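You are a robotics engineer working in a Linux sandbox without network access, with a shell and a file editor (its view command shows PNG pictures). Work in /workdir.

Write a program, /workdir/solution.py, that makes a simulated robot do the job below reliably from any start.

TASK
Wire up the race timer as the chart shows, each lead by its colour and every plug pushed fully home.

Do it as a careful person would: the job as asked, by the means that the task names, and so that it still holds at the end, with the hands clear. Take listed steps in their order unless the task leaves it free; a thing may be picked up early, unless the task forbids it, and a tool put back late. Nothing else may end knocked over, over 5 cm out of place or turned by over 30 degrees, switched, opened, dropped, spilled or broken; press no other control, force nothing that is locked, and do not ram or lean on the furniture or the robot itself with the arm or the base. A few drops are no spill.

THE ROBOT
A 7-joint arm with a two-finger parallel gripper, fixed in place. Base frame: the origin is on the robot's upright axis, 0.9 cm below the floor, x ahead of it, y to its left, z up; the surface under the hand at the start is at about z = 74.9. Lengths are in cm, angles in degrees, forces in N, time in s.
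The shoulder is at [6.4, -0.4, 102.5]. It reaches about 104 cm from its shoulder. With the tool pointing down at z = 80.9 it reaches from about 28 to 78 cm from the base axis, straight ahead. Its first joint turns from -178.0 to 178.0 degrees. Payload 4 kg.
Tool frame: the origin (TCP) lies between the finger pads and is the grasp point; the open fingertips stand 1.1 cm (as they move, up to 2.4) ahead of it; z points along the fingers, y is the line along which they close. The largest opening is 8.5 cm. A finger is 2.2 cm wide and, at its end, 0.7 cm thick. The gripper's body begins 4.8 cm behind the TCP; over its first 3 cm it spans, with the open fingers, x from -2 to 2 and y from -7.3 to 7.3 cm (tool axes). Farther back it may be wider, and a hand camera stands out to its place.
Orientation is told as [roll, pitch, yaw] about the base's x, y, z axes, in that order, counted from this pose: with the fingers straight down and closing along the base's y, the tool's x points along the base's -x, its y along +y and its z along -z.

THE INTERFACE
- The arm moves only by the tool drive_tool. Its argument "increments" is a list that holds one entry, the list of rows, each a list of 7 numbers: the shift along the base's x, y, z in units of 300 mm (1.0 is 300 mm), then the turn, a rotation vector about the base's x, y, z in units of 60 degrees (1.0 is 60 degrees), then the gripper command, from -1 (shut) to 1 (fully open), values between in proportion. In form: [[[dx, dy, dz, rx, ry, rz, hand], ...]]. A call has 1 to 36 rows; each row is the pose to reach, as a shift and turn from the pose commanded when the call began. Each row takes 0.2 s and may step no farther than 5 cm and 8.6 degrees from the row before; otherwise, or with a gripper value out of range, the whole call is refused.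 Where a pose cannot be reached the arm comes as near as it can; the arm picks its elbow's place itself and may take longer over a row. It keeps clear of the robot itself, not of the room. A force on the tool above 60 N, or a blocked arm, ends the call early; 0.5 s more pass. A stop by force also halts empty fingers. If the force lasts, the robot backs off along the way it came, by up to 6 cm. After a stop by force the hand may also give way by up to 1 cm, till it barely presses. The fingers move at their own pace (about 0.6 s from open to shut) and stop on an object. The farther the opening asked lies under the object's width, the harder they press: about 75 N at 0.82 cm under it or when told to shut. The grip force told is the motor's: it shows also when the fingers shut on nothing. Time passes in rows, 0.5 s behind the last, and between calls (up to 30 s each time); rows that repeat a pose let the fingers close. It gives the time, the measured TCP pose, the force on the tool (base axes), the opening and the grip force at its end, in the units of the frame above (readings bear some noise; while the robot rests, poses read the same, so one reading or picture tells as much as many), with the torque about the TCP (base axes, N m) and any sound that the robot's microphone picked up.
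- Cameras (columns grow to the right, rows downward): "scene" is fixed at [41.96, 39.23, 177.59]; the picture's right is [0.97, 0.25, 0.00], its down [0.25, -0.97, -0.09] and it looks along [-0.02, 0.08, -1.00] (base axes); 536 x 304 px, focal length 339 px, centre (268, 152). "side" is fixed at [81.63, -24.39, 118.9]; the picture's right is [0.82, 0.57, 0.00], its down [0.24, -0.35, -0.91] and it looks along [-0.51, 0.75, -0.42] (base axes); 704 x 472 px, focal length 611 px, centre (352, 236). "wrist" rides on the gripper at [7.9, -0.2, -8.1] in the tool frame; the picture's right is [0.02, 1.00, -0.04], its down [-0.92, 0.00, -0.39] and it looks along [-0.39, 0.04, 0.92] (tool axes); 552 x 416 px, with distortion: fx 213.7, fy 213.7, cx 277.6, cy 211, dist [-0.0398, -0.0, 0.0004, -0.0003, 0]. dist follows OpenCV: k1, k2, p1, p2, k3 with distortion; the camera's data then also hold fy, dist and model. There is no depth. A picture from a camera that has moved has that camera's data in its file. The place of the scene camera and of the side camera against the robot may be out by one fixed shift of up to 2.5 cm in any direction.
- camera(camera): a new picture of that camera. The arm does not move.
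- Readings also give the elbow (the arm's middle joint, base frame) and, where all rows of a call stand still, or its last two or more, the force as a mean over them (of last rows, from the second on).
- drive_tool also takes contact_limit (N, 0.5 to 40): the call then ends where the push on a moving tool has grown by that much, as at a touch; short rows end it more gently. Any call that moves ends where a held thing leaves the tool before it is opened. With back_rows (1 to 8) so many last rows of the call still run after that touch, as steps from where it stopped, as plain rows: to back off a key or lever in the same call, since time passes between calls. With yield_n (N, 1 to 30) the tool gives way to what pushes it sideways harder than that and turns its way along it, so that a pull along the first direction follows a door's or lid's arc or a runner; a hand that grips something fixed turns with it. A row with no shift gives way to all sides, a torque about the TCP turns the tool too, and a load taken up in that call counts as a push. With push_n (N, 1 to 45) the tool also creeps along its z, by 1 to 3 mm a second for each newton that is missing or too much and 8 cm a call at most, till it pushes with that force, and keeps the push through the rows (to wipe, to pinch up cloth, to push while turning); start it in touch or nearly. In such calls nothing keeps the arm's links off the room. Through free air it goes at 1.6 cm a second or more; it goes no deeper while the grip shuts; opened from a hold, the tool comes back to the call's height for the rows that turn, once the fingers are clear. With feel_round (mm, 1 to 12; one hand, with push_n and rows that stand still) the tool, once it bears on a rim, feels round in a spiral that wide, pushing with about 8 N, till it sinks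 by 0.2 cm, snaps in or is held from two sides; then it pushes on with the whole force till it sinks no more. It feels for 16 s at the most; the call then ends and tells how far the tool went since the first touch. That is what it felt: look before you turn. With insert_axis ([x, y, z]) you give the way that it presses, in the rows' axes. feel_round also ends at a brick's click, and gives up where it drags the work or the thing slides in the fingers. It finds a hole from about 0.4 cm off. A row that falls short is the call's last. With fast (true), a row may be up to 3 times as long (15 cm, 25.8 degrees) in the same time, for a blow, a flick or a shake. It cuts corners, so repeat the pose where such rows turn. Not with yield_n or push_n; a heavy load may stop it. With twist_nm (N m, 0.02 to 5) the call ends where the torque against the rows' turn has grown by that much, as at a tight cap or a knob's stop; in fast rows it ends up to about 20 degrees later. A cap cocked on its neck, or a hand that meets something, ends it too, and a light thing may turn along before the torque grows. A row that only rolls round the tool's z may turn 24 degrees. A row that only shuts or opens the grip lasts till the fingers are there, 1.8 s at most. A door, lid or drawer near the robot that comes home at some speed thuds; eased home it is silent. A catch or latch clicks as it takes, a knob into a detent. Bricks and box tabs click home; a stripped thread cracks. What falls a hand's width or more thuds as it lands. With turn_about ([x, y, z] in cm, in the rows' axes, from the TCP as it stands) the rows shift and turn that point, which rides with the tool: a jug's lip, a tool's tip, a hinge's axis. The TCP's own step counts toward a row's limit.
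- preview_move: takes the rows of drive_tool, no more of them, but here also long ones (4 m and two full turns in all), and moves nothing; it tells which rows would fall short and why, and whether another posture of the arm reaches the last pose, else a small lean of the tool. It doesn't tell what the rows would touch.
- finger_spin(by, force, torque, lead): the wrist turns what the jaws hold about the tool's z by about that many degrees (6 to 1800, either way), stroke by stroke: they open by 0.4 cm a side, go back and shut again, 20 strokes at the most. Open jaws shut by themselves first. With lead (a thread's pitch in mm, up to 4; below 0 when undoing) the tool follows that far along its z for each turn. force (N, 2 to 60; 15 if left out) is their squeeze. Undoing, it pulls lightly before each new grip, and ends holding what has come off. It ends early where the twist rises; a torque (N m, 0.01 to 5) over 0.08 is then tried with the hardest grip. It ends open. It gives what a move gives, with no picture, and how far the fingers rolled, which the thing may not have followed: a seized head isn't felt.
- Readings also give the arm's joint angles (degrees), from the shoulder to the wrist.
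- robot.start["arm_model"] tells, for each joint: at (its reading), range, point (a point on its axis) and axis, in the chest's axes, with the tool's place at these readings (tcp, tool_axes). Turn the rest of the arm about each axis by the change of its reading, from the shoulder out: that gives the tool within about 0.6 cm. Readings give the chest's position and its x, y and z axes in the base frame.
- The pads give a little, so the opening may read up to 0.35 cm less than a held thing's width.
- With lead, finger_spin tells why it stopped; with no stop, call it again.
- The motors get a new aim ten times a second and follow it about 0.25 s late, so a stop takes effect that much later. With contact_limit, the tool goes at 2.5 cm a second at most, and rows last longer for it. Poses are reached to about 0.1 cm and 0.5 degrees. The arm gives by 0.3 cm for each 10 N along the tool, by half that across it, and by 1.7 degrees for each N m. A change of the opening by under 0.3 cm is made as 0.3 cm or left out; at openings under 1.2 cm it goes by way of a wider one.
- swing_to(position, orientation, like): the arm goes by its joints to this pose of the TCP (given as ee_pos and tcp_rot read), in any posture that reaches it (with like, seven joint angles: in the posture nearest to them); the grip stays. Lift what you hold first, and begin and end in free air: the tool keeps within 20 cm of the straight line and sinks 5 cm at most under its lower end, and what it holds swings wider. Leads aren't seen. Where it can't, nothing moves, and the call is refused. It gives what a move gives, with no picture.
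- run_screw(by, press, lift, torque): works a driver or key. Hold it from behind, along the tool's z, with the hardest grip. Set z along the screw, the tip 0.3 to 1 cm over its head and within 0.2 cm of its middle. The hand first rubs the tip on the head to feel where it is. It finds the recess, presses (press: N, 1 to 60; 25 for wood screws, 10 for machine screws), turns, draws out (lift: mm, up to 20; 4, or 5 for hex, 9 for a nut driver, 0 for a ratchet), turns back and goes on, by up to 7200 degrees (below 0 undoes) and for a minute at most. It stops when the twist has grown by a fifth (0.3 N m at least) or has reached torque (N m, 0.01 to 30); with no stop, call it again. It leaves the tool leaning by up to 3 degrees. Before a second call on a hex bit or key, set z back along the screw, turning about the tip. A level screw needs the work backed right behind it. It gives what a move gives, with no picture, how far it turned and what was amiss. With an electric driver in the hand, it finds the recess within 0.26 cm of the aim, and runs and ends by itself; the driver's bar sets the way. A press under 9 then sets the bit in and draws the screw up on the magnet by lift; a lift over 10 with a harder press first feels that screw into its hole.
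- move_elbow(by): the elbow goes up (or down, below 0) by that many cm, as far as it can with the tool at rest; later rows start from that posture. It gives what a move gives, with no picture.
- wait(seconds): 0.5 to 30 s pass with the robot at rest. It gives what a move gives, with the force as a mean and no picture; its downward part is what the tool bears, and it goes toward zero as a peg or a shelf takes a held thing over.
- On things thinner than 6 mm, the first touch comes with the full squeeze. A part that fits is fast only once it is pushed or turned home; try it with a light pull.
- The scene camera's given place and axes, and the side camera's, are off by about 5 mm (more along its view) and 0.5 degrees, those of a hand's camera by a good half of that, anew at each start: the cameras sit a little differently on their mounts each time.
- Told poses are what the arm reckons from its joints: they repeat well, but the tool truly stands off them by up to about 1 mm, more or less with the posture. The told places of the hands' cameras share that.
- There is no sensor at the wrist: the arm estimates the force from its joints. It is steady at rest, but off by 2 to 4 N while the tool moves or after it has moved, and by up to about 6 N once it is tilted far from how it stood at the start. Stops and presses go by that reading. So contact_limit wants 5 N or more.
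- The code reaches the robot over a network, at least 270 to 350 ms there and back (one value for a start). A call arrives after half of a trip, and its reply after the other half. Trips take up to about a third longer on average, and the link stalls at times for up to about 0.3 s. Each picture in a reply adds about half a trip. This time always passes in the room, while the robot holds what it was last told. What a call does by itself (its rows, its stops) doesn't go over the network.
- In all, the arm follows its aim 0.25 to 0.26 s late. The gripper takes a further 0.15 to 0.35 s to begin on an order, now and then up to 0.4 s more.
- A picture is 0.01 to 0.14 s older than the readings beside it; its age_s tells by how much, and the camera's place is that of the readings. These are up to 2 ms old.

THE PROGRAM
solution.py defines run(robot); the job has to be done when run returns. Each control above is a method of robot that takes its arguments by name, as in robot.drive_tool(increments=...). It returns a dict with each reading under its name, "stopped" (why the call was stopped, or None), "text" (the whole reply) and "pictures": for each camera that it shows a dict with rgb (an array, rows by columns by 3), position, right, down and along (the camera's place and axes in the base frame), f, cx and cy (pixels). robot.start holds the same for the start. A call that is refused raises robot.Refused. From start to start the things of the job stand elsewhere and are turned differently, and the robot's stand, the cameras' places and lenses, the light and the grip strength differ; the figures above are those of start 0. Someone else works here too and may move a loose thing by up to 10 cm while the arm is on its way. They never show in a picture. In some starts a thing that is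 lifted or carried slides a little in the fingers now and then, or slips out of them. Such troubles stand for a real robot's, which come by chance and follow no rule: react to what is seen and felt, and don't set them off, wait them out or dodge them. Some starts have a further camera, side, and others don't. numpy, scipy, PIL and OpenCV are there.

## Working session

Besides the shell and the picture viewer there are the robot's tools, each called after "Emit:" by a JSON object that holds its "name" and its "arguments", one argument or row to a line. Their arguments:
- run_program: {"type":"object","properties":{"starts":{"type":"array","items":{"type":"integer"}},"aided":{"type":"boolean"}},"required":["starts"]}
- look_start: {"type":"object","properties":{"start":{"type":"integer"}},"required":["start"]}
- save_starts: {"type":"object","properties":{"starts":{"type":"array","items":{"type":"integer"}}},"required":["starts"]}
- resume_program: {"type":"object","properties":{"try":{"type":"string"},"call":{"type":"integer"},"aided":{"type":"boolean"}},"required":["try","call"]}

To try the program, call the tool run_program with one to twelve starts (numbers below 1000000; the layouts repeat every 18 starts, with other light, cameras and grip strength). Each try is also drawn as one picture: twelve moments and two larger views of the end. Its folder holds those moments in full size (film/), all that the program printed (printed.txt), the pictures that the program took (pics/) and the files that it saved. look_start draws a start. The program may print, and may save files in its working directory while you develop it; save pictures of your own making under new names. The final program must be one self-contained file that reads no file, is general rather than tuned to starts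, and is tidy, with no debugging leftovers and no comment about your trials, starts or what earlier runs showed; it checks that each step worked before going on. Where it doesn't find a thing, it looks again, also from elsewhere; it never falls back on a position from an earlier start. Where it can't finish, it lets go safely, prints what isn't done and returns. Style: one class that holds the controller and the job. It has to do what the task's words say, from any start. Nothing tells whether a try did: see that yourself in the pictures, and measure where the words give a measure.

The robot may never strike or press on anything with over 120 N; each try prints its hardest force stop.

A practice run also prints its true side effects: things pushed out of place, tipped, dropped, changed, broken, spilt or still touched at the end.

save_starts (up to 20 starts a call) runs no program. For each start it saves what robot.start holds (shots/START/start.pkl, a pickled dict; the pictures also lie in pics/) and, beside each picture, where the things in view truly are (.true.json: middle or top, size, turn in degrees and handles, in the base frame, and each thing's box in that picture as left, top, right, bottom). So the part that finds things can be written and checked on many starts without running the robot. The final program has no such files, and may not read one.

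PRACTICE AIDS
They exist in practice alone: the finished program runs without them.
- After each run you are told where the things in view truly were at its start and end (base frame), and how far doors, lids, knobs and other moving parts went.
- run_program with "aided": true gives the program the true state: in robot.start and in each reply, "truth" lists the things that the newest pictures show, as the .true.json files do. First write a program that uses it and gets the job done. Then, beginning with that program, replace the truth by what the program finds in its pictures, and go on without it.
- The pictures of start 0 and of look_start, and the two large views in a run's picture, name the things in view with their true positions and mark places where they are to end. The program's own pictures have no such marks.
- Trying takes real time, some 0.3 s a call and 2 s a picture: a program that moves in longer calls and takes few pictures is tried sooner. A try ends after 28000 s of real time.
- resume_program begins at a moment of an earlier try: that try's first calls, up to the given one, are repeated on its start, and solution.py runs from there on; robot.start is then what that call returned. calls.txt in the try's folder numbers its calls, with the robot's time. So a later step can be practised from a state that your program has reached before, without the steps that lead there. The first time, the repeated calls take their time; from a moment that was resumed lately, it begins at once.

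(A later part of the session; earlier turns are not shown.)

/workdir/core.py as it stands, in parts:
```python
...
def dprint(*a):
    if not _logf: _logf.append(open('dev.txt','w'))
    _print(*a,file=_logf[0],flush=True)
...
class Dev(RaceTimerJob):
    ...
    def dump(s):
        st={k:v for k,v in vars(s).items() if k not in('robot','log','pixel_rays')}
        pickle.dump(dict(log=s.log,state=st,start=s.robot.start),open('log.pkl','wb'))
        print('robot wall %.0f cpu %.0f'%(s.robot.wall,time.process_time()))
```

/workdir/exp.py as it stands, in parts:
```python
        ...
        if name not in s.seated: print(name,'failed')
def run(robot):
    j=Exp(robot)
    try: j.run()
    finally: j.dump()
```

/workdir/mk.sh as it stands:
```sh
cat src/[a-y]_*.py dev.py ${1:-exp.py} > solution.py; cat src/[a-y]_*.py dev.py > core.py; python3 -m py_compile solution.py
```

View /workdir/v/b.png

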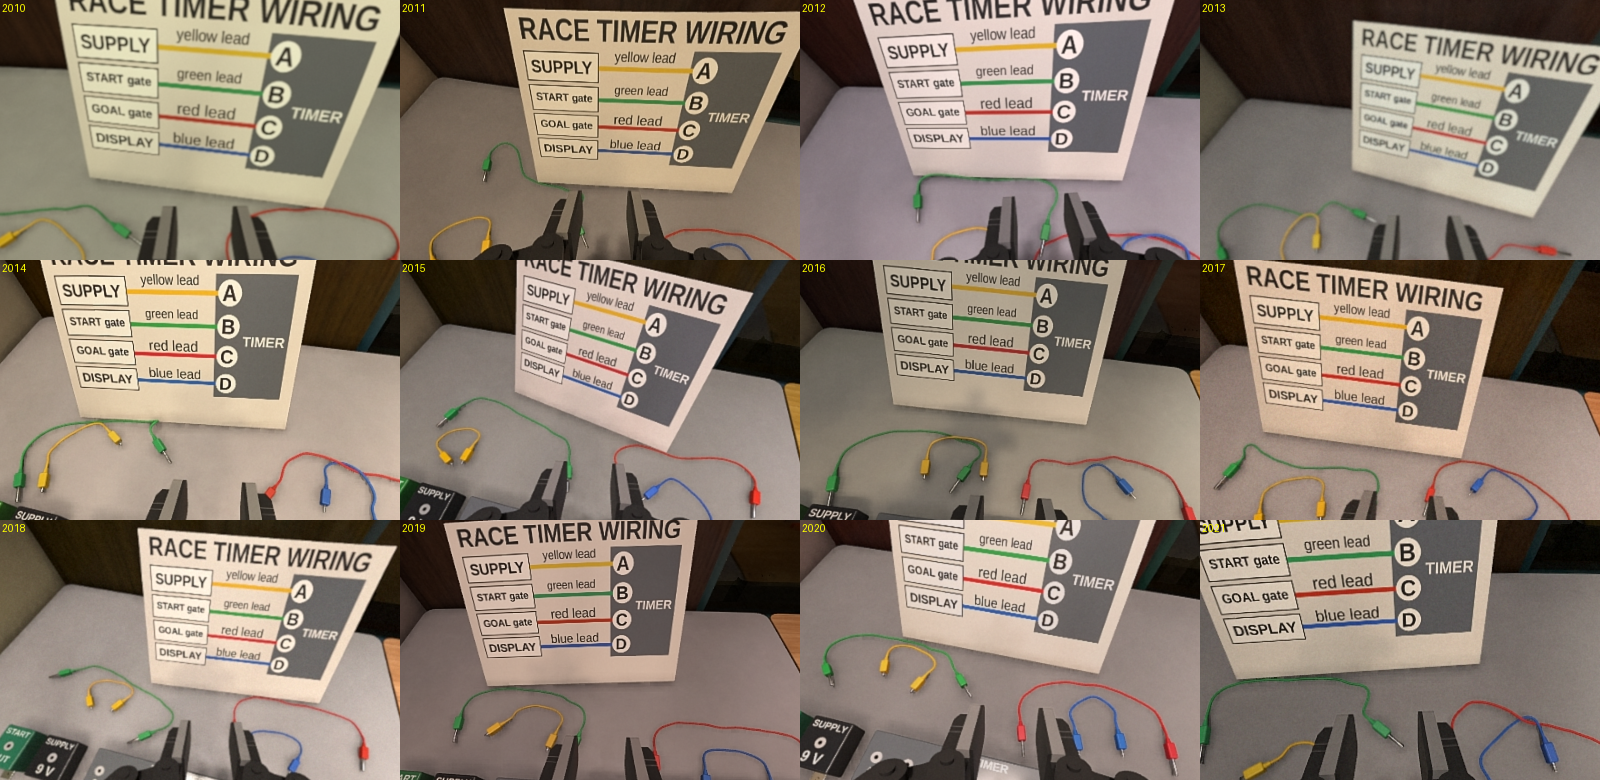

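Emit:
{"name": "run_program", "arguments": {
  "starts": [2022,2023,2024,2025,2026,2027,48211,130577,264902,577313,803446,951128],
  "aided": false
}}

```text
start 2022: the program ran to its end; ended at 1039 s after 461 calls; force stops 0; side effects: none; picture: runs/032_start2022/film.png
truly, at the start (base frame, cm): yellow timer lead middle [30.5, 70.2, 75.1]; yellow plug middle [22.6, 67.8, 75.5], turned -50.0 degrees; yellow plug middle [30.5, 62.6, 75.5], turned -35.0 degrees; green timer lead middle [30.6, 73.3, 75.0]; green plug middle [17.9, 68.4, 75.5], turned 11.0 degrees; green plug middle [40.8, 62.7, 75.5], turned -54.0 degrees; red timer lead middle [66.0, 47.8, 75.0]; red plug middle [76.6, 29.8, 75.5], turned -1.0 degrees; red plug middle [50.7, 49.0, 75.5], turned -20.0 degrees; blue timer lead middle [65.7, 40.4, 75.1]; blue plug middle [62.3, 34.2, 75.5], turned -72.0 degrees; blue plug middle [57.0, 42.1, 75.5], turned -83.0 degrees
truly, at the end (base frame, cm): yellow timer lead middle [17.5, 55.4, 86.7]; yellow plug middle [13.5, 57.7, 80.5], turned 7.0 degrees; yellow plug middle [21.1, 51.9, 80.5], turned -48.0 degrees; green timer lead middle [15.8, 59.4, 84.7]; green plug middle [5.6, 63.9, 79.5], turned 3.0 degrees; green plug middle [25.4, 48.5, 79.5], turned 8.0 degrees; red timer lead middle [51.1, 27.3, 90.0]; red plug middle [61.8, 20.4, 79.5], turned -45.0 degrees; red plug middle [42.0, 35.8, 79.5], turned -77.0 degrees; blue timer lead middle [50.0, 29.9, 86.7]; blue plug middle [53.9, 26.6, 80.3], turned -37.0 degrees; blue plug middle [46.3, 32.4, 80.2], turned 62.0 degrees

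start 2023: the program ran to its end; ended at 4098 s after 1896 calls; force stops 0; side effects: none; picture: runs/032_start2023/film.png
truly, at the start (base frame, cm): yellow timer lead middle [56.4, 52.6, 73.7]; yellow plug middle [49.7, 51.2, 74.1], turned -21.0 degrees; yellow plug middle [57.7, 43.9, 74.1], turned -26.0 degrees; green timer lead middle [60.2, 54.6, 73.6]; green plug middle [44.1, 59.6, 74.1], turned -67.0 degrees; green plug middle [60.5, 39.2, 74.1], turned -46.0 degrees; red timer lead middle [78.6, 18.5, 73.6]; red plug middle [83.8, 3.4, 74.1], turned -65.0 degrees; red plug middle [63.9, 20.8, 74.1], turned -10.0 degrees; blue timer lead middle [76.4, 15.1, 73.7]; blue plug middle [70.1, 9.8, 74.1], turned -74.0 degrees; blue plug middle [70.4, 17.0, 74.1], turned -70.0 degrees
truly, at the end (base frame, cm): yellow timer lead middle [39.8, 44.4, 84.4]; yellow plug middle [36.1, 48.3, 78.7], turned -7.0 degrees; yellow plug middle [42.0, 39.4, 78.7], turned -65.0 degrees; green timer lead middle [38.7, 46.2, 86.7]; green plug middle [30.6, 56.6, 77.7], turned -41.0 degrees; green plug middle [44.9, 35.2, 77.7], turned -16.0 degrees; red timer lead middle [66.9, 11.0, 84.2]; red plug middle [70.0, -2.5, 77.7], turned -55.0 degrees; red plug middle [55.7, 19.0, 77.7], turned -41.0 degrees; blue timer lead middle [61.8, 10.8, 84.5]; blue plug middle [64.4, 5.9, 78.5], turned -66.0 degrees; blue plug middle [58.5, 14.7, 78.5], turned 43.0 degrees
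Not done: the yellow lead is not home in socket SUPPLY.
Not done: the yellow lead is not home in socket A.
Not done: the green lead is not home in socket START.
Not done: the green lead is not home in socket B.
Not done: the red lead is not home in socket GOAL.
Not done: the red lead is not home in socket C.
Not done: the blue lead is not home in socket DISPLAY.
Not done: the blue lead is not home in socket D.

start 2024: the program ran to its end; ended at 1049 s after 455 calls; force stops 0; side effects: none; picture: runs/032_start2024/film.png
truly, at the start (base frame, cm): yellow timer lead middle [17.1, 62.7, 75.0]; yellow plug middle [9.2, 60.5, 75.4], turned -24.0 degrees; yellow plug middle [22.5, 54.3, 75.4], turned 10.0 degrees; green timer lead middle [25.6, 67.1, 74.9]; green plug middle [8.1, 75.0, 75.4], turned -65.0 degrees; green plug middle [35.8, 48.3, 75.4], turned 4.0 degrees; red timer lead middle [63.3, 43.0, 74.9]; red plug middle [66.5, 30.4, 75.4], turned -71.0 degrees; red plug middle [43.9, 45.2, 75.4], turned -54.0 degrees; blue timer lead middle [56.1, 34.5, 75.0]; blue plug middle [55.4, 27.7, 75.4], turned -58.0 degrees; blue plug middle [48.1, 32.6, 75.4], turned -40.0 degrees
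truly, at the end (base frame, cm): yellow timer lead middle [11.8, 51.3, 86.2]; yellow plug middle [7.3, 53.5, 80.2], turned 14.0 degrees; yellow plug middle [15.3, 47.7, 80.2], turned -47.0 degrees; green timer lead middle [9.0, 51.3, 89.3]; green plug middle [-0.9, 59.3, 79.2], turned -16.0 degrees; green plug middle [19.7, 44.6, 79.2], turned 19.0 degrees; red timer lead middle [45.5, 22.5, 88.0]; red plug middle [56.9, 18.0, 79.2], turned -46.0 degrees; red plug middle [36.4, 32.7, 79.2], turned -85.0 degrees; blue timer lead middle [45.1, 27.6, 86.0]; blue plug middle [48.8, 23.8, 80.0], turned -90.0 degrees; blue plug middle [40.7, 29.6, 80.0], turned 69.0 degrees

start 2025: the program ran to its end; ended at 1282 s after 565 calls; force stops 0; side effects: none; picture: runs/032_start2025/film.png
truly, at the start (base frame, cm): yellow timer lead middle [44.5, 55.1, 73.6]; yellow plug middle [37.0, 53.1, 74.0], turned -42.0 degrees; yellow plug middle [45.4, 46.6, 74.0], turned -19.0 degrees; green timer lead middle [43.5, 69.9, 73.5]; green plug middle [25.5, 76.2, 74.0], turned -58.0 degrees; green plug middle [53.9, 52.0, 74.0], turned 6.0 degrees; red timer lead middle [75.3, 40.6, 73.5]; red plug middle [78.6, 23.3, 74.0], turned -43.0 degrees; red plug middle [60.0, 43.1, 74.0], turned -31.0 degrees; blue timer lead middle [63.9, 35.6, 73.6]; blue plug middle [68.8, 26.7, 74.0], turned 1.0 degrees; blue plug middle [54.5, 35.1, 74.0], turned -48.0 degrees
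truly, at the end (base frame, cm): yellow timer lead middle [27.8, 49.3, 84.8]; yellow plug middle [23.9, 52.3, 78.7], turned 5.0 degrees; yellow plug middle [31.1, 45.2, 78.8], turned -9.0 degrees; green timer lead middle [26.3, 50.2, 87.9]; green plug middle [16.8, 59.3, 77.8], turned -46.0 degrees; green plug middle [34.9, 41.6, 77.8], turned -4.0 degrees; red timer lead middle [57.5, 17.4, 87.6]; red plug middle [67.5, 9.7, 77.8], turned -1.0 degrees; red plug middle [49.4, 27.4, 77.8], turned -24.0 degrees; blue timer lead middle [57.6, 20.5, 84.7]; blue plug middle [60.4, 16.6, 78.5], turned -93.0 degrees; blue plug middle [53.2, 23.7, 78.5], turned -94.0 degrees

start 2026: the program ran to its end; ended at 969 s after 439 calls; force stops 0; side effects: none; picture: runs/032_start2026/film.png
truly, at the start (base frame, cm): yellow timer lead middle [58.1, 8.6, 73.7]; yellow plug middle [53.8, 15.6, 74.1], turned -106.0 degrees; yellow plug middle [51.5, 5.4, 74.1], turned -117.0 degrees; green timer lead middle [65.9, 14.0, 73.6]; green plug middle [50.2, 20.1, 74.1], turned -59.0 degrees; green plug middle [63.4, -1.6, 74.1], turned -69.0 degrees; red timer lead middle [62.3, -27.8, 73.6]; red plug middle [55.0, -38.7, 74.1], turned -127.0 degrees; red plug middle [56.8, -7.1, 74.1], turned -143.0 degrees; blue timer lead middle [60.5, -20.0, 73.9]; blue plug middle [55.0, -27.3, 74.1], turned -76.0 degrees; blue plug middle [54.7, -15.0, 74.1], turned -78.0 degrees
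truly, at the end (base frame, cm): yellow timer lead middle [41.0, 18.7, 84.6]; yellow plug middle [40.7, 23.5, 78.7], turned -8.0 degrees; yellow plug middle [40.2, 13.0, 78.7], turned -15.0 degrees; green timer lead middle [37.6, 20.5, 86.2]; green plug middle [41.1, 33.4, 77.8], turned -83.0 degrees; green plug middle [40.0, 7.8, 77.8], turned -23.0 degrees; red timer lead middle [35.3, -23.9, 85.1]; red plug middle [38.0, -37.5, 77.8], turned -107.0 degrees; red plug middle [39.1, -11.9, 77.8], turned -162.0 degrees; blue timer lead middle [39.1, -22.7, 84.6]; blue plug middle [38.4, -27.5, 78.5], turned -178.0 degrees; blue plug middle [38.9, -17.0, 78.5], turned -173.0 degrees

start 2027: the program ran to its end; ended at 1074 s after 452 calls; force stops 0; side effects: none; picture: runs/032_start2027/film.png
truly, at the start (base frame, cm): yellow timer lead middle [33.6, 64.5, 73.9]; yellow plug middle [25.4, 59.1, 74.3], turned -46.0 degrees; yellow plug middle [35.4, 59.6, 74.3], turned -36.0 degrees; green timer lead middle [44.4, 64.2, 73.8]; green plug middle [28.2, 67.1, 74.3], turned -42.0 degrees; green plug middle [46.4, 47.3, 74.3], turned -52.0 degrees; red timer lead middle [59.4, 29.2, 73.9]; red plug middle [63.2, 14.2, 74.3], turned -54.0 degrees; red plug middle [44.0, 29.2, 74.3], turned -18.0 degrees; blue timer lead middle [56.7, 31.5, 73.9]; blue plug middle [50.3, 28.6, 74.3], turned -121.0 degrees; blue plug middle [52.4, 39.7, 74.3], turned -131.0 degrees
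truly, at the end (base frame, cm): yellow timer lead middle [19.1, 52.4, 85.2]; yellow plug middle [16.3, 56.4, 79.0], turned -5.0 degrees; yellow plug middle [22.1, 48.1, 79.1], turned 40.0 degrees; green timer lead middle [20.7, 56.7, 87.1]; green plug middle [10.5, 64.7, 78.1], turned -44.0 degrees; green plug middle [25.1, 43.8, 78.1], turned -76.0 degrees; red timer lead middle [40.6, 15.1, 85.9]; red plug middle [51.2, 6.5, 78.1], turned -45.0 degrees; red plug middle [36.6, 27.3, 78.1], turned -130.0 degrees; blue timer lead middle [43.1, 19.4, 84.8]; blue plug middle [45.5, 14.7, 78.8], turned -119.0 degrees; blue plug middle [39.7, 23.0, 78.8], turned 80.0 degrees

start 48211: the program ran to its end; ended at 1116 s after 513 calls; force stops 0; side effects: none; picture: runs/032_start48211/film.png
truly, at the start (base frame, cm): yellow timer lead middle [56.4, 52.6, 73.7]; yellow plug middle [49.7, 51.3, 74.1], turned -21.0 degrees; yellow plug middle [57.7, 43.9, 74.1], turned -27.0 degrees; green timer lead middle [60.2, 54.6, 73.6]; green plug middle [44.1, 59.6, 74.1], turned -67.0 degrees; green plug middle [60.4, 39.0, 74.1], turned -45.0 degrees; red timer lead middle [78.5, 18.4, 73.6]; red plug middle [83.7, 3.2, 74.1], turned -64.0 degrees; red plug middle [63.7, 20.8, 74.1], turned -11.0 degrees; blue timer lead middle [76.4, 15.1, 73.7]; blue plug middle [70.0, 9.8, 74.1], turned -74.0 degrees; blue plug middle [70.4, 17.0, 74.1], turned -70.0 degrees
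truly, at the end (base frame, cm): yellow timer lead middle [39.5, 43.8, 84.6]; yellow plug middle [36.2, 48.3, 78.7], turned -106.0 degrees; yellow plug middle [42.0, 39.4, 78.7], turned -106.0 degrees; green timer lead middle [38.6, 46.1, 86.7]; green plug middle [30.6, 56.6, 77.7], turned -52.0 degrees; green plug middle [44.9, 35.2, 77.7], turned -16.0 degrees; red timer lead middle [60.0, 6.1, 84.8]; red plug middle [70.0, -2.4, 77.7], turned -21.0 degrees; red plug middle [55.7, 19.0, 77.7], turned -36.0 degrees; blue timer lead middle [61.9, 11.2, 83.9]; blue plug middle [64.5, 5.9, 78.5], turned -61.0 degrees; blue plug middle [58.6, 14.7, 78.5], turned 49.0 degrees

start 130577: the program ran to its end; ended at 1266 s after 538 calls; force stops 0; side effects: none; picture: runs/032_start130577/film.png
truly, at the start (base frame, cm): yellow timer lead middle [40.7, 43.8, 74.4]; yellow plug middle [36.0, 48.3, 74.8], turned -113.0 degrees; yellow plug middle [34.0, 45.1, 74.8], turned -134.0 degrees; green timer lead middle [49.7, 54.6, 74.3]; green plug middle [35.4, 59.1, 74.8], turned -38.0 degrees; green plug middle [52.5, 37.0, 74.8], turned -9.0 degrees; red timer lead middle [65.4, 16.8, 74.4]; red plug middle [61.3, 0.5, 74.8], turned -72.0 degrees; red plug middle [52.7, 23.7, 74.8], turned -60.0 degrees; blue timer lead middle [61.6, 19.3, 74.4]; blue plug middle [62.8, 13.5, 74.8], turned -51.0 degrees; blue plug middle [52.3, 16.7, 74.8], turned -41.0 degrees
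truly, at the end (base frame, cm): yellow timer lead middle [24.5, 42.7, 85.5]; yellow plug middle [21.4, 44.9, 79.7], turned 19.0 degrees; yellow plug middle [26.7, 37.1, 79.8], turned 49.0 degrees; green timer lead middle [26.4, 45.4, 84.6]; green plug middle [15.8, 53.2, 78.7], turned -53.0 degrees; green plug middle [29.9, 32.5, 78.7], turned 69.0 degrees; red timer lead middle [47.4, 3.9, 86.4]; red plug middle [55.8, -5.5, 78.7], turned 44.0 degrees; red plug middle [41.7, 15.1, 78.7], turned -6.0 degrees; blue timer lead middle [47.4, 6.1, 85.9]; blue plug middle [50.1, 2.7, 79.5], turned -178.0 degrees; blue plug middle [44.8, 10.6, 79.5], turned -171.0 degrees

start 264902: the program ran to its end; ended at 1089 s after 468 calls; force stops 0; side effects: none; picture: runs/032_start264902/film.png
truly, at the start (base frame, cm): yellow timer lead middle [54.3, 25.4, 74.5]; yellow plug middle [45.9, 28.9, 75.0], turned -79.0 degrees; yellow plug middle [52.2, 17.1, 75.0], turned -56.0 degrees; green timer lead middle [66.4, 22.0, 74.8]; green plug middle [58.3, 36.5, 75.0], turned -71.0 degrees; green plug middle [57.5, 10.0, 75.0], turned -94.0 degrees; red timer lead middle [58.1, -3.4, 74.5]; red plug middle [49.4, -18.1, 75.0], turned -87.0 degrees; red plug middle [47.7, 10.9, 75.0], turned -87.0 degrees; blue timer lead middle [59.3, -8.9, 74.8]; blue plug middle [53.6, -13.9, 75.0], turned -97.0 degrees; blue plug middle [52.6, -3.8, 75.0], turned -91.0 degrees; wiring chart middle [78.6, 19.5, 88.2], turned -83.0 degrees
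truly, at the end (base frame, cm): yellow timer lead middle [36.6, 33.7, 86.1]; yellow plug middle [36.2, 38.2, 79.9], turned -2.0 degrees; yellow plug middle [36.7, 28.6, 80.0], turned 3.0 degrees; green timer lead middle [39.7, 34.4, 84.2]; green plug middle [35.6, 48.2, 78.9], turned -51.0 degrees; green plug middle [37.0, 23.3, 78.9], turned -102.0 degrees; red timer lead middle [39.1, -10.2, 83.8]; red plug middle [39.5, -22.7, 78.9], turned -76.0 degrees; red plug middle [38.1, 2.3, 78.9], turned -141.0 degrees; blue timer lead middle [39.6, -7.7, 85.8]; blue plug middle [39.0, -12.7, 79.7], turned -165.0 degrees; blue plug middle [38.4, -3.2, 79.7], turned 27.0 degrees

start 577313: the program ran to its end; ended at 1087 s after 486 calls; force stops 0; side effects: none; picture: runs/032_start577313/film.png
truly, at the start (base frame, cm): yellow timer lead middle [15.1, 63.6, 74.1]; yellow plug middle [7.1, 62.7, 74.5], turned -37.0 degrees; yellow plug middle [15.0, 56.4, 74.5], turned -57.0 degrees; green timer lead middle [22.9, 78.4, 74.1]; green plug middle [5.4, 81.2, 74.5], turned -46.0 degrees; green plug middle [25.5, 63.8, 74.5], turned -38.0 degrees; red timer lead middle [48.1, 50.6, 74.0]; red plug middle [59.2, 36.1, 74.5], turned 8.0 degrees; red plug middle [29.8, 53.3, 74.5], turned -42.0 degrees; blue timer lead middle [48.3, 41.0, 74.1]; blue plug middle [47.0, 36.2, 74.5], turned -69.0 degrees; blue plug middle [40.0, 37.8, 74.5], turned -45.0 degrees
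truly, at the end (base frame, cm): yellow timer lead middle [5.2, 55.6, 85.5]; yellow plug middle [1.4, 58.4, 79.4], turned 12.0 degrees; yellow plug middle [9.2, 52.2, 79.4], turned 32.0 degrees; green timer lead middle [5.7, 58.0, 87.7]; green plug middle [-6.5, 64.5, 78.4], turned -3.0 degrees; green plug middle [13.4, 49.0, 78.4], turned 12.0 degrees; red timer lead middle [40.1, 26.4, 86.3]; red plug middle [49.4, 20.7, 78.4], turned -28.0 degrees; red plug middle [29.5, 36.3, 78.4], turned -78.0 degrees; blue timer lead middle [38.3, 30.6, 85.3]; blue plug middle [41.5, 26.9, 79.1], turned -93.0 degrees; blue plug middle [33.7, 33.0, 79.1], turned -29.0 degrees

start 803446: the program ran to its end; ended at 1024 s after 469 calls; force stops 0; side effects: none; picture: runs/032_start803446/film.png
truly, at the start (base frame, cm): yellow timer lead middle [29.4, 71.7, 73.9]; yellow plug middle [21.5, 66.4, 74.3], turned -27.0 degrees; yellow plug middle [35.9, 66.2, 74.3], turned 6.0 degrees; green timer lead middle [33.3, 71.0, 74.2]; green plug middle [17.4, 68.6, 74.3], turned -23.0 degrees; green plug middle [41.9, 57.5, 74.5], turned -11.0 degrees; red timer lead middle [66.2, 30.2, 74.1]; red plug middle [67.0, 12.5, 74.3], turned -52.0 degrees; red plug middle [50.4, 38.1, 74.3], turned -79.0 degrees; blue timer lead middle [64.4, 31.1, 74.2]; blue plug middle [59.9, 23.0, 74.3], turned -43.0 degrees; blue plug middle [58.3, 32.1, 74.3], turned -56.0 degrees
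truly, at the end (base frame, cm): yellow timer lead middle [20.5, 53.5, 84.8]; yellow plug middle [16.7, 56.8, 79.0], turned -8.0 degrees; yellow plug middle [23.3, 48.8, 79.0], turned -61.0 degrees; green timer lead middle [21.5, 55.8, 84.4]; green plug middle [10.5, 64.6, 78.0], turned -31.0 degrees; green plug middle [26.5, 44.7, 78.0], turned -64.0 degrees; red timer lead middle [47.1, 20.6, 87.9]; red plug middle [55.0, 9.3, 78.0], turned -46.0 degrees; red plug middle [38.9, 29.3, 78.0], turned -101.0 degrees; blue timer lead middle [46.5, 21.7, 84.8]; blue plug middle [48.7, 17.1, 78.8], turned -105.0 degrees; blue plug middle [42.2, 25.2, 78.8], turned -131.0 degrees

start 951128: the program ran to its end; ended at 1035 s after 468 calls; force stops 0; side effects: none; picture: runs/032_start951128/film.png
truly, at the start (base frame, cm): yellow timer lead middle [17.1, 62.7, 75.0]; yellow plug middle [9.2, 60.5, 75.4], turned -24.0 degrees; yellow plug middle [22.6, 54.3, 75.4], turned 10.0 degrees; green timer lead middle [25.7, 67.9, 74.9]; green plug middle [9.3, 74.0, 75.4], turned -50.0 degrees; green plug middle [35.9, 49.1, 75.4], turned 6.0 degrees; red timer lead middle [63.3, 43.0, 74.9]; red plug middle [66.6, 30.4, 75.4], turned -71.0 degrees; red plug middle [43.8, 45.2, 75.4], turned -57.0 degrees; blue timer lead middle [56.1, 34.5, 75.0]; blue plug middle [55.2, 28.0, 75.4], turned -61.0 degrees; blue plug middle [48.2, 32.3, 75.4], turned -39.0 degrees
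truly, at the end (base frame, cm): yellow timer lead middle [11.8, 51.3, 86.2]; yellow plug middle [7.3, 53.5, 80.2], turned 14.0 degrees; yellow plug middle [15.3, 47.7, 80.2], turned -41.0 degrees; green timer lead middle [9.4, 52.2, 89.5]; green plug middle [-0.8, 59.3, 79.2], turned -15.0 degrees; green plug middle [19.7, 44.6, 79.2], turned 19.0 degrees; red timer lead middle [44.0, 22.1, 82.3]; red plug middle [56.9, 18.0, 79.2], turned -45.0 degrees; red plug middle [36.3, 32.7, 79.2], turned -86.0 degrees; blue timer lead middle [45.2, 27.7, 86.0]; blue plug middle [48.8, 23.8, 80.0], turned -91.0 degrees; blue plug middle [40.7, 29.6, 80.0], turned 69.0 degrees
```

```bash
cd /workdir && head -5 runs/032_start2023/calls.txt | cut -c1-250; grep -c . runs/032_start2023/calls.txt; grep -n -i "pop\|snap\|heard" runs/032_start2023/calls.txt | head; ./mk.sh
```

```text
1 1.3 s drive_tool
2 10.2 s swing_to
3 10.5 s camera
4 14.3 s swing_to
5 17.6 s swing_to
1895
```

View /workdir/runs/032_start2023/film.png

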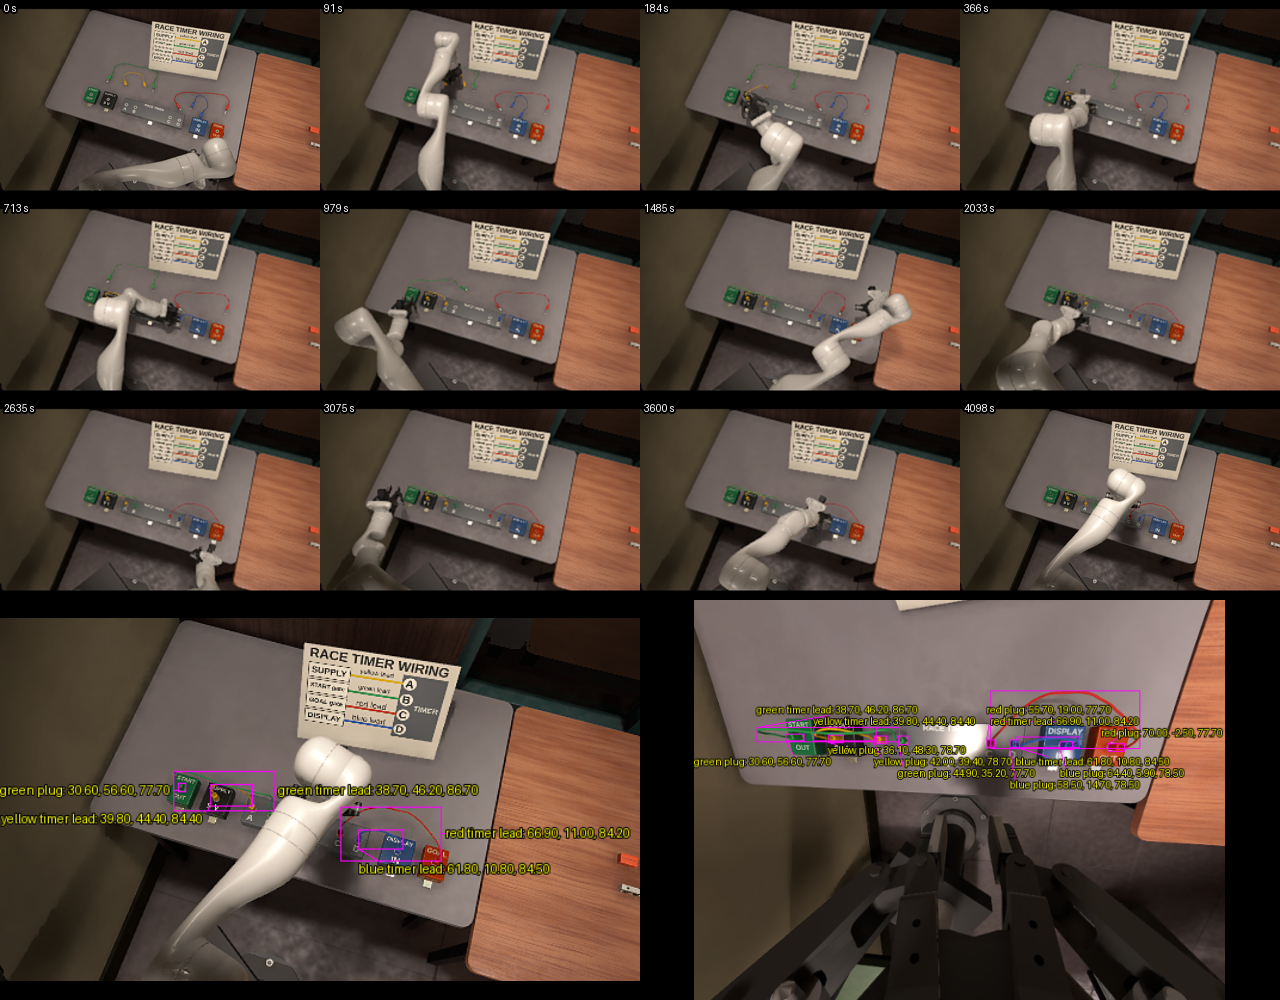

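```bash
cd /workdir && python3 - <<'EOF'
s=open('exp.py').read()
s=s[:s.index('def run(robot):')]+'''class Stop(Exception): pass
class Two(Exp):
    def listen(s,r):
        if s.tag=='in': dprint('      TEXT',repr(r.get('text'))[:900])
        return super().listen(r)
    def plug_in(s,move):
        super().plug_in(move)
        if len(s.seated)>=2: raise Stop
def run(robot):
    dprint({k:v for k,v in robot.start.items() if k not in('pictures','truth','arm_model')})
    j=Two(robot)
    try: j.run()
    except Stop: pass
    finally: j.dump()
'''
open('x9.py','w').write(s)
EOF
./mk.sh x9.py
```

```text
(no output)
```

Emit:
{"name": "run_program", "arguments": {
  "starts": [2023],
  "aided": true
}}

```text
start 2023: the program ran to its end; ended at 476 s after 244 calls; force stops 0; side effects: none; picture: runs/033_start2023/film.png
truly, at the start (base frame, cm): yellow timer lead middle [56.4, 52.6, 73.7]; yellow plug middle [49.7, 51.2, 74.1], turned -21.0 degrees; yellow plug middle [57.7, 43.9, 74.1], turned -26.0 degrees; green timer lead middle [60.2, 54.6, 73.6]; green plug middle [44.1, 59.6, 74.1], turned -67.0 degrees; green plug middle [60.5, 39.2, 74.1], turned -46.0 degrees; red timer lead middle [78.6, 18.5, 73.6]; red plug middle [83.8, 3.4, 74.1], turned -65.0 degrees; red plug middle [63.9, 20.8, 74.1], turned -10.0 degrees; blue timer lead middle [76.4, 15.1, 73.7]; blue plug middle [70.1, 9.8, 74.1], turned -74.0 degrees; blue plug middle [70.4, 17.0, 74.1], turned -70.0 degrees
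truly, at the end (base frame, cm): yellow timer lead middle [56.4, 52.6, 73.7]; yellow plug middle [49.7, 51.2, 74.1], turned -21.0 degrees; yellow plug middle [57.7, 43.9, 74.1], turned -26.0 degrees; green timer lead middle [60.2, 54.6, 73.6]; green plug middle [44.1, 59.6, 74.1], turned -67.0 degrees; green plug middle [60.5, 39.2, 74.1], turned -46.0 degrees; red timer lead middle [78.7, 18.6, 73.6]; red plug middle [83.7, 3.4, 74.1], turned -64.0 degrees; red plug middle [63.5, 20.9, 74.1], turned -14.0 degrees; blue timer lead middle [62.4, 10.7, 84.4]; blue plug middle [64.4, 5.9, 78.5], turned -62.0 degrees; blue plug middle [58.5, 14.7, 78.5], turned -46.0 degrees; wiring chart middle [86.0, 41.1, 86.1], turned -50.0 degrees
CONFIRM DISPLAY True False
robot wall 349 cpu 36
```

```bash
cd /workdir && head -1 runs/033_start2023/dev.txt | cut -c1-2500; grep -c "heard" runs/033_start2023/dev.txt; grep -v TEXT runs/033_start2023/dev.txt | sed -n '/^HELD/,/^AFTER/p' | cut -c1-170 | head -100; grep TEXT runs/033_start2023/dev.txt | sed -n '9,11p'
```

```text
{'stopped': None, 'text': 'time_s: 0.0\nee_pos: [45.29, -9.75, 106.44]\ntcp_rot: [0.0, 0.0, -0.1]\nwrist_force: [0.0, 0.0, 0.0]\nft_torque: [0.0, 0.0, 0.0]\ngrip_width: 8.53\ngripper_force: 0.0\njoint angles: [9.2, 13.9, 30.3, 88.7, -7.1, 79.4, -158.4]\nelbow: [16.39, 1.0, 143.3]\nchest position: [0.0, -0.0, 102.48]\nchest axes: [[1.0, -0.0002, 0.0], [0.0002, 1.0, 0.0], [0.0, 0.0, 1.0]]', 'time_s': 0.0, 'ee_pos': [45.29, -9.75, 106.44], 'tcp_rot': [0.0, 0.0, -0.1], 'wrist_force': [0.0, 0.0, 0.0], 'ft_torque': [0.0, 0.0, 0.0], 'grip_width': 8.53, 'gripper_force': 0.0, 'joint angles': [9.2, 13.9, 30.3, 88.7, -7.1, 79.4, -158.4], 'elbow': [16.39, 1.0, 143.3], 'chest position': [0.0, -0.0, 102.48], 'chest axes': [[1.0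, -0.0002, 0.0], [0.0002, 1.0, 0.0], [0.0, 0.0, 1.0]]}
4
HELD photo 13 [-0.29 -0.    2.05] 83.0 -> [-0.27 -0.03  2.05] 82 flaw 0.13 true [-0.25 -0.04  2.01] tilt 0
  #46 drive t 121.1 [62.67, 4.91, 81.86] F [-0.9, 1.3, -0.5] g 1.41 q [-17, 72, 2, 124, 47, -95, 10]   
  #47 drive t 122.2 [62.67, 4.89, 81.43] F [-1.7, 0.6, 0.1] g 1.41 q [-17, 72, 2, 124, 46, -95, 10]   
  #48 drive t 123.2 [62.68, 4.85, 80.94] F [-1.1, 0.3, -1.5] g 1.41 q [-17, 73, 1, 124, 46, -95, 11]   
  #49 drive t 124.2 [62.72, 4.83, 80.47] F [-2.0, 0.7, 0.3] g 1.41 q [-18, 74, 2, 123, 47, -96, 11]   
  #50 drive t 125.3 [62.73, 4.9, 80.16] F [-1.5, 1.8, 4.4] g 1.41 q [-17, 74, 1, 123, 46, -96, 12]   
  #51 drive t 126.3 [62.74, 4.93, 79.76] F [-1.4, 1.3, 5.0] g 1.41 q [-18, 75, 1, 122, 47, -96, 12]   
  #52 drive t 127.3 [62.75, 4.9, 79.25] F [-1.2, 1.3, 4.8] g 1.41 q [-18, 76, 1, 122, 47, -96, 12]   {'heard': 'snap'}
  #53 drive t 128.4 [62.74, 4.9, 79.22] F [-4.0, 0.8, 12.2] g 1.41 q [-18, 76, 1, 122, 47, -96, 12]   
  #54 drive t 129.4 [62.73, 4.91, 79.16] F [-6.5, 1.5, 16.7] g 1.41 q [-18, 76, 1, 122, 46, -97, 12]   
  #55 drive t 130.4 [62.75, 4.93, 79.09] F [-3.2, 0.6, 17.3] g 1.41 q [-18, 76, 1, 122, 46, -96, 12]   
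  #56 drive t 131.5 [62.75, 4.91, 78.87] F [-4.3, 1.6, 18.9] g 1.41 q [-17, 76, 2, 121, 46, -96, 11]   
  #57 drive t 132.5 [62.78, 4.93, 78.73] F [-3.5, -0.7, 18.4] g 1.41 q [-17, 76, 2, 121, 46, -96, 12]   
PRESS 15.0 True tool-home [ 0.1   0.05 -0.64] room 0.06
  #58 drive t 133.6 [62.76, 4.93, 78.66] F [-1.4, 0.4, 19.1] g 1.41 q [-17, 76, 2, 121, 46, -96, 11]   
PRESS 41.0 True tool-home [ 0.08  0.05 -0.71] room -0.01
  #59 drive t 134.6 [62.76, 4.92, 78.64] F [-1.9, 0.0, 1.1] g 1.41 q [-17, 76, 2, 121, 46, -96, 11]   
  #60 drive t 136.0 [62.76, 4.92, 78.64] F [-1.9, -0.5, 0.4] g 1.81 q [-17, 76, 2, 121, 46, -96, 11]   
  #61 drive t 137.5 [63.16, 5.11, 79.49] F [-2.2, 0.1, -1.9] g 1.81 q [-17, 75, 1, 122, 46, -95, 11]  {'contact_limit': 12} 
  #62 drive t 138.9 [63.16, 5.11, 79.49] F [-2.2, 0.0, -2.1] g 1.41 q [-17, 75, 1, 122, 46, -95, 11]   
  #63 drive t 139.9 [63.15, 5.11, 79.48] F [-5.0, -0.2, 6.1] g 1.41 q [-17, 75, 1, 121, 46, -96, 11]   
  #64 drive t 141.0 [63.15, 5.12, 79.44] F [-8.0, -0.5, 14.0] g 1.41 q [-17, 76, 1, 121, 46, -96, 12]   
  #65 drive t 142.0 [63.16, 5.15, 79.35] F [-4.8, -0.9, 17.7] g 1.41 q [-17, 75, 1, 121, 46, -96, 11]   
  #66 drive t 143.0 [63.22, 5.15, 79.04] F [-4.6, 0.7, 17.4] g 1.41 q [-17, 76, 1, 121, 46, -95, 11]   
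  #67 drive t 144.1 [63.21, 5.14, 79.01] F [-2.4, 1.8, 18.8] g 1.41 q [-17, 76, 1, 121, 46, -96, 11]   
  #68 drive t 145.2 [63.17, 5.15, 78.9] F [-2.7, 2.1, 18.5] g 1.41 q [-17, 76, 1, 121, 46, -96, 11]   
  #69 drive t 146.2 [63.17, 5.17, 78.64] F [-2.3, 1.3, 17.5] g 1.41 q [-17, 76, 1, 120, 46, -96, 11]   
PRESS 41.0 True tool-home [ 0.49  0.29 -0.73] room -0.02
  #70 drive t 147.2 [63.17, 5.18, 78.65] F [-1.9, -0.5, 1.6] g 1.41 q [-17, 76, 1, 121, 46, -95, 11]   
  #71 drive t 148.9 [63.17, 5.18, 78.65] F [-1.7, -0.6, 1.5] g 1.81 q [-17, 76, 1, 121, 46, -95, 11]   
  #72 drive t 150.3 [63.11, 5.07, 79.46] F [-1.2, 0.6, -2.6] g 1.81 q [-17, 75, 1, 122, 46, -95, 11]  {'contact_limit': 12} 
  #73 drive t 151.7 [63.1, 5.08, 79.43] F [-1.6, 0.5, -2.7] g 1.41 q [-17, 75, 1, 122, 46, -95, 11]   
  #74 drive t 152.8 [63.04, 5.1, 79.39] F [-4.7, -0.5, 6.1] g 1.41 q [-17, 76, 1, 122, 46, -96, 12]   
  #75 drive t 153.8 [63.08, 5.1, 79.37] F [-7.5, -0.3, 14.5] g 1.41 q [-17, 76, 1, 121, 47, -96, 11]   
  #76 drive t 155.0 [63.14, 5.12, 79.26] F [-5.6, -0.6, 14.5] g 1.41 q [-17, 76, 1, 121, 46, -96, 12]   
  #77 drive t 156.1 [63.14, 5.14, 78.87] F [-2.3, 2.1, 14.6] g 1.41 q [-17, 76, 2, 121, 46, -96, 11]   
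  #78 drive t 157.1 [63.14, 5.14, 78.82] F [-4.7, 1.1, 18.8] g 1.41 q [-17, 76, 2, 121, 46, -96, 11]   
  #79 drive t 158.1 [63.15, 5.14, 78.66] F [-1.9, 0.3, 18.0] g 1.41 q [-17, 76, 1, 121, 46, -96, 11]   
PRESS 41.0 True tool-home [ 0.47  0.26 -0.71] room 0.01
  #80 drive t 159.2 [63.14, 5.14, 78.66] F [-1.9, 0.4, 0.8] g 1.41 q [-17, 76, 1, 121, 46, -96, 11]   
  #81 drive t 160.9 [63.15, 5.14, 78.66] F [-1.4, 0.1, 0.1] g 1.81 q [-17, 76, 1, 121, 46, -96, 11]   
  #82 drive t 162.4 [63.12, 5.13, 79.47] F [-2.2, 1.6, -2.5] g 1.81 q [-17, 75, 1, 122, 46, -95, 11]  {'contact_limit': 12} 
  #83 drive t 163.8 [63.13, 5.12, 79.47] F [-2.3, 1.6, -2.5] g 1.41 q [-17, 75, 1, 122, 46, -95, 11]   
  #84 drive t 164.8 [63.11, 5.12, 79.43] F [-4.1, 0.1, 6.8] g 1.41 q [-17, 76, 1, 121, 46, -96, 11]   
  #85 drive t 165.9 [63.13, 5.12, 79.42] F [-5.7, 0.9, 13.0] g 1.41 q [-17, 76, 1, 121, 46, -96, 11]   
  #86 drive t 166.9 [63.16, 5.14, 79.3] F [-5.7, 1.3, 15.7] g 1.41 q [-17, 75, 1, 121, 46, -96, 11]   
  #87 drive t 167.9 [63.17, 5.14, 79.12] F [-2.6, -1.0, 16.3] g 1.41 q [-17, 76, 1, 121, 46, -96, 11]   
  #88 drive t 169.0 [63.19, 5.16, 78.64] F [-1.6, 0.4, 13.8] g 1.41 q [-17, 76, 1, 121, 46, -96, 11]   
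PRESS 41.0 True tool-home [ 0.51  0.28 -0.73] room -0.02
  #89 drive t 170.0 [63.19, 5.18, 78.64] F [-2.0, 1.0, 0.8] g 1.41 q [-17, 76, 1, 121, 45, -96, 12]   
  #90 drive t 171.5 [63.19, 5.17, 78.65] F [-0.8, 1.0, 0.2] g 1.81 q [-17, 76, 1, 121, 45, -95, 11]   
  #91 drive t 172.9 [63.14, 5.08, 79.46] F [-1.9, 0.7, -2.0] g 1.81 q [-17, 75, 1, 122, 46, -95, 11]  {'contact_limit': 12} 
  #92 drive t 174.4 [63.12, 5.05, 79.49] F [-2.7, 1.4, -1.4] g 1.41 q [-17, 75, 1, 122, 46, -95, 11]   
  #93 drive t 175.4 [63.09, 5.08, 79.46] F [-5.0, 0.4, 7.1] g 1.41 q [-17, 76, 1, 122, 46, -96, 12]   
  #94 drive t 176.5 [63.11, 5.09, 79.44] F [-6.2, -0.5, 13.9] g 1.41 q [-17, 76, 1, 121, 46, -96, 12]   
  #95 drive t 177.5 [63.14, 5.12, 79.29] F [-5.5, 0.0, 16.9] g 1.41 q [-17, 76, 1, 121, 46, -96, 12]   
  #96 drive t 178.5 [63.16, 5.13, 79.15] F [-3.5, 0.9, 19.1] g 1.41 q [-17, 76, 2, 121, 46, -96, 11]   
  #97 drive t 179.7 [63.17, 5.14, 79.03] F [-2.6, 1.1, 18.4] g 1.41 q [-16, 75, 2, 121, 45, -96, 11]   
  #98 drive t 180.8 [63.14, 5.14, 78.81] F [-3.9, 1.1, 18.1] g 1.41 q [-17, 76, 1, 121, 46, -96, 11]   
  #99 drive t 181.8 [63.15, 5.13, 78.71] F [-2.0, 1.3, 18.8] g 1.41 q [-17, 76, 1, 121, 46, -96, 11]   
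PRESS 41.0 True tool-home [ 0.47  0.25 -0.66] room 0.06
  #100 drive t 182.8 [63.15, 5.13, 78.71] F [-2.6, 0.4, 0.2] g 1.41 q [-17, 76, 1, 121, 46, -96, 11]   
INSERT True
  #101 drive t 184.3 [63.15, 5.13, 78.71] F [-2.1, -0.2, 0.0] g 2.08 q [-17, 76, 1, 121, 46, -96, 11]   
  #102 drive t 186.9 [59.65, 3.15, 79.12] F [-1.9, 1.9, -0.8] g 2.08 q [-20, 77, 4, 125, 51, -100, 15]  {'contact_limit': 8} 
  #103 drive t 188.2 [59.68, 3.17, 79.22] F [-0.9, 1.0, -1.2] g 2.79 q [-20, 77, 4, 125, 51, -100, 15]   
  #104 photo 14
AFTER DISPLAY true body bottom - ring [0.07 0.06 0.08] 0
HELD photo 29 [-0.32  0.    1.65] 65.0 -> [-0.14  0.06  1.78] 64 flaw 0.12 true [-0.39 -0.04  2.18] tilt 1
  #189 drive t 408.6 [57.44, 15.8, 82.27] F [-2.2, 0.9, 1.0] g 1.41 q [50, 59, 2, 98, 74, 68, -155]   
  #190 drive t 409.6 [57.42, 15.81, 81.64] F [-1.8, 0.9, 0.2] g 1.41 q [50, 59, 2, 98, 75, 67, -156]   
  #191 drive t 410.7 [57.53, 15.83, 81.27] F [-3.6, 1.3, 2.3] g 1.41 q [49, 60, 1, 98, 75, 68, -156]   
  #192 drive t 411.7 [57.5, 15.82, 81.25] F [-6.6, 1.0, 10.5] g 1.41 q [49, 60, 1, 97, 75, 68, -156]   
  #193 drive t 412.7 [57.47, 15.79, 81.22] F [-4.4, 2.1, 14.7] g 1.41 q [49, 60, 2, 98, 76, 68, -157]   
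  #194 drive t 413.8 [57.52, 15.8, 81.24] F [-3.0, 0.8, 15.8] g 1.41 q [49, 60, 1, 98, 75, 68, -156]   
PRESS 15.0 False tool-home [ 0.06 -0.    1.52] room 1.96
  #195 drive t 414.8 [57.52, 15.81, 81.23] F [-3.9, 1.0, 3.3] g 1.41 q [49, 60, 1, 97, 75, 68, -156]   
  #196 drive t 419.4 [57.34, 15.97, 79.91] F [-2.3, 1.7, 2.2] g 1.41 q [50, 63, 2, 97, 75, 68, -158]  {'push_n': 12, 'feel_round': 7} {'stopped': 'stopped in row 6: it sa
  #197 swing t 420.5 [57.34, 15.96, 79.92] F [-2.7, 1.8, 0.6] g 1.41 q [51, 63, 3, 97, 74, 67, -157] dq 1  
  #198 drive t 421.5 [57.37, 15.93, 79.95] F [-4.5, 1.9, 6.6] g 1.41 q [50, 62, 3, 97, 75, 67, -157]   
  #199 drive t 422.6 [57.38, 15.93, 79.95] F [-6.3, 2.0, 15.1] g 1.41 q [50, 62, 3, 97, 74, 67, -157]   
  #200 drive t 423.6 [57.36, 15.93, 79.92] F [-5.5, 1.3, 18.8] g 1.41 q [51, 62, 3, 97, 75, 66, -157]   
  #201 drive t 424.7 [57.35, 15.93, 79.75] F [-3.0, 0.2, 17.3] g 1.41 q [50, 62, 3, 97, 75, 66, -157]   
  #202 drive t 425.7 [57.35, 15.93, 79.61] F [-2.7, -0.5, 18.9] g 1.41 q [50, 62, 3, 97, 75, 66, -157]   
  #203 drive t 426.7 [57.36, 15.94, 79.48] F [-3.0, 0.0, 18.9] g 1.41 q [50, 62, 3, 97, 75, 66, -157]   
  #204 drive t 427.8 [57.34, 15.92, 79.34] F [-2.2, 0.1, 17.7] g 1.41 q [50, 62, 3, 97, 75, 66, -158]   
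PRESS 41.0 True tool-home [-0.12  0.12 -0.38] room 0.05
  #205 drive t 428.8 [57.34, 15.93, 79.34] F [-2.6, 1.1, 1.5] g 1.41 q [50, 62, 3, 97, 75, 66, -158]   
  #206 drive t 430.3 [57.37, 15.98, 79.32] F [-1.1, 2.3, 2.2] g 1.76 q [51, 62, 3, 97, 75, 66, -158]   
  #207 drive t 431.5 [57.6, 15.56, 79.8] F [-2.3, 2.5, -0.9] g 1.81 q [50, 62, 3, 98, 75, 66, -157]  {'contact_limit': 12} 
  #208 drive t 433.0 [57.6, 15.6, 79.82] F [-2.6, 2.5, -0.7] g 1.41 q [50, 62, 3, 98, 75, 66, -157]   
  #209 drive t 434.0 [57.62, 15.63, 79.82] F [-4.8, 2.1, 8.0] g 1.41 q [50, 62, 3, 97, 75, 66, -157]   
  #210 drive t 435.0 [57.62, 15.63, 79.78] F [-5.5, 1.6, 17.3] g 1.41 q [50, 62, 4, 97, 75, 66, -157]   
  #211 drive t 436.1 [57.65, 15.64, 79.64] F [-3.3, 0.3, 17.3] g 1.41 q [50, 62, 3, 97, 75, 66, -157]   
  #212 drive t 437.1 [57.63, 15.63, 79.5] F [-2.9, 0.9, 18.0] g 1.41 q [50, 62, 4, 97, 75, 66, -158]   
  #213 drive t 438.1 [57.63, 15.63, 79.31] F [-3.1, 0.5, 20.2] g 1.41 q [50, 62, 4, 97, 75, 65, -158]   
PRESS 41.0 True tool-home [ 0.17 -0.17 -0.41] room 0.02
  #214 drive t 439.1 [57.63, 15.63, 79.31] F [-2.6, 1.3, 2.5] g 1.41 q [50, 62, 4, 97, 75, 65, -158]   
  #215 drive t 440.4 [57.65, 15.66, 79.3] F [-2.6, 2.3, 2.6] g 1.81 q [50, 63, 4, 97, 75, 66, -158]   
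  #216 drive t 441.6 [57.61, 15.64, 79.82] F [-3.4, 1.0, -2.0] g 1.81 q [50, 62, 4, 97, 75, 66, -157]  {'contact_limit': 12} 
      TEXT "time_s: 128.4\nee_pos: [62.74, 4.9, 79.22]\ntcp_rot: [0.1, 83.4, -151.0]\nwrist_force: [-4.0, 0.8, 12.2]\nft_torque: [0.23, -0.46, 0.0]\ngrip_width: 1.41\ngripper_force: 21.7\njoint angles: [-17.6, 75.8, 1.3, 121.5, 46.9, -96.1, 11.7]\nelbow: [44.7, -12.79, 112.8]\njoints allow a turn about the tool's z of: [300.0, -190.0]\nchest position: [-0.03, -0.0, 102.48]\nchest axes: [[1.0, 0.0, 0.0003], [0.0, 1.0, 0.0], [-0.0003, 0.0, 1.0]]"
      TEXT "time_s: 129.4\nee_pos: [62.73, 4.91, 79.16]\ntcp_rot: [-0.1, 83.7, -151.6]\nwrist_force: [-6.5, 1.5, 16.7]\nft_torque: [0.5, -0.7, -0.17]\ngrip_width: 1.41\ngripper_force: 22.4\njoint angles: [-17.6, 76.2, 1.0, 121.5, 46.5, -96.6, 12.1]\nelbow: [44.79, -12.9, 112.5]\njoints allow a turn about the tool's z of: [300.0, -190.0]\nchest position: [-0.04, -0.0, 102.48]\nchest axes: [[1.0, 0.0, 0.0005], [0.0, 1.0, 0.0], [-0.0005, 0.0, 1.0]]"
      TEXT "time_s: 130.4\nee_pos: [62.75, 4.93, 79.09]\ntcp_rot: [0.3, 83.2, -151.0]\nwrist_force: [-3.2, 0.6, 17.3]\nft_torque: [0.52, -0.81, -0.02]\ngrip_width: 1.41\ngripper_force: 21.7\njoint angles: [-17.5, 75.9, 1.1, 121.6, 46.5, -96.0, 11.9]\nelbow: [44.81, -12.81, 112.8]\njoints allow a turn about the tool's z of: [300.0, -190.0]\nchest position: [-0.04, -0.0, 102.48]\nchest axes: [[1.0, 0.0, 0.0004], [0.0, 1.0, 0.0], [-0.0004, 0.0, 1.0]]"
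```

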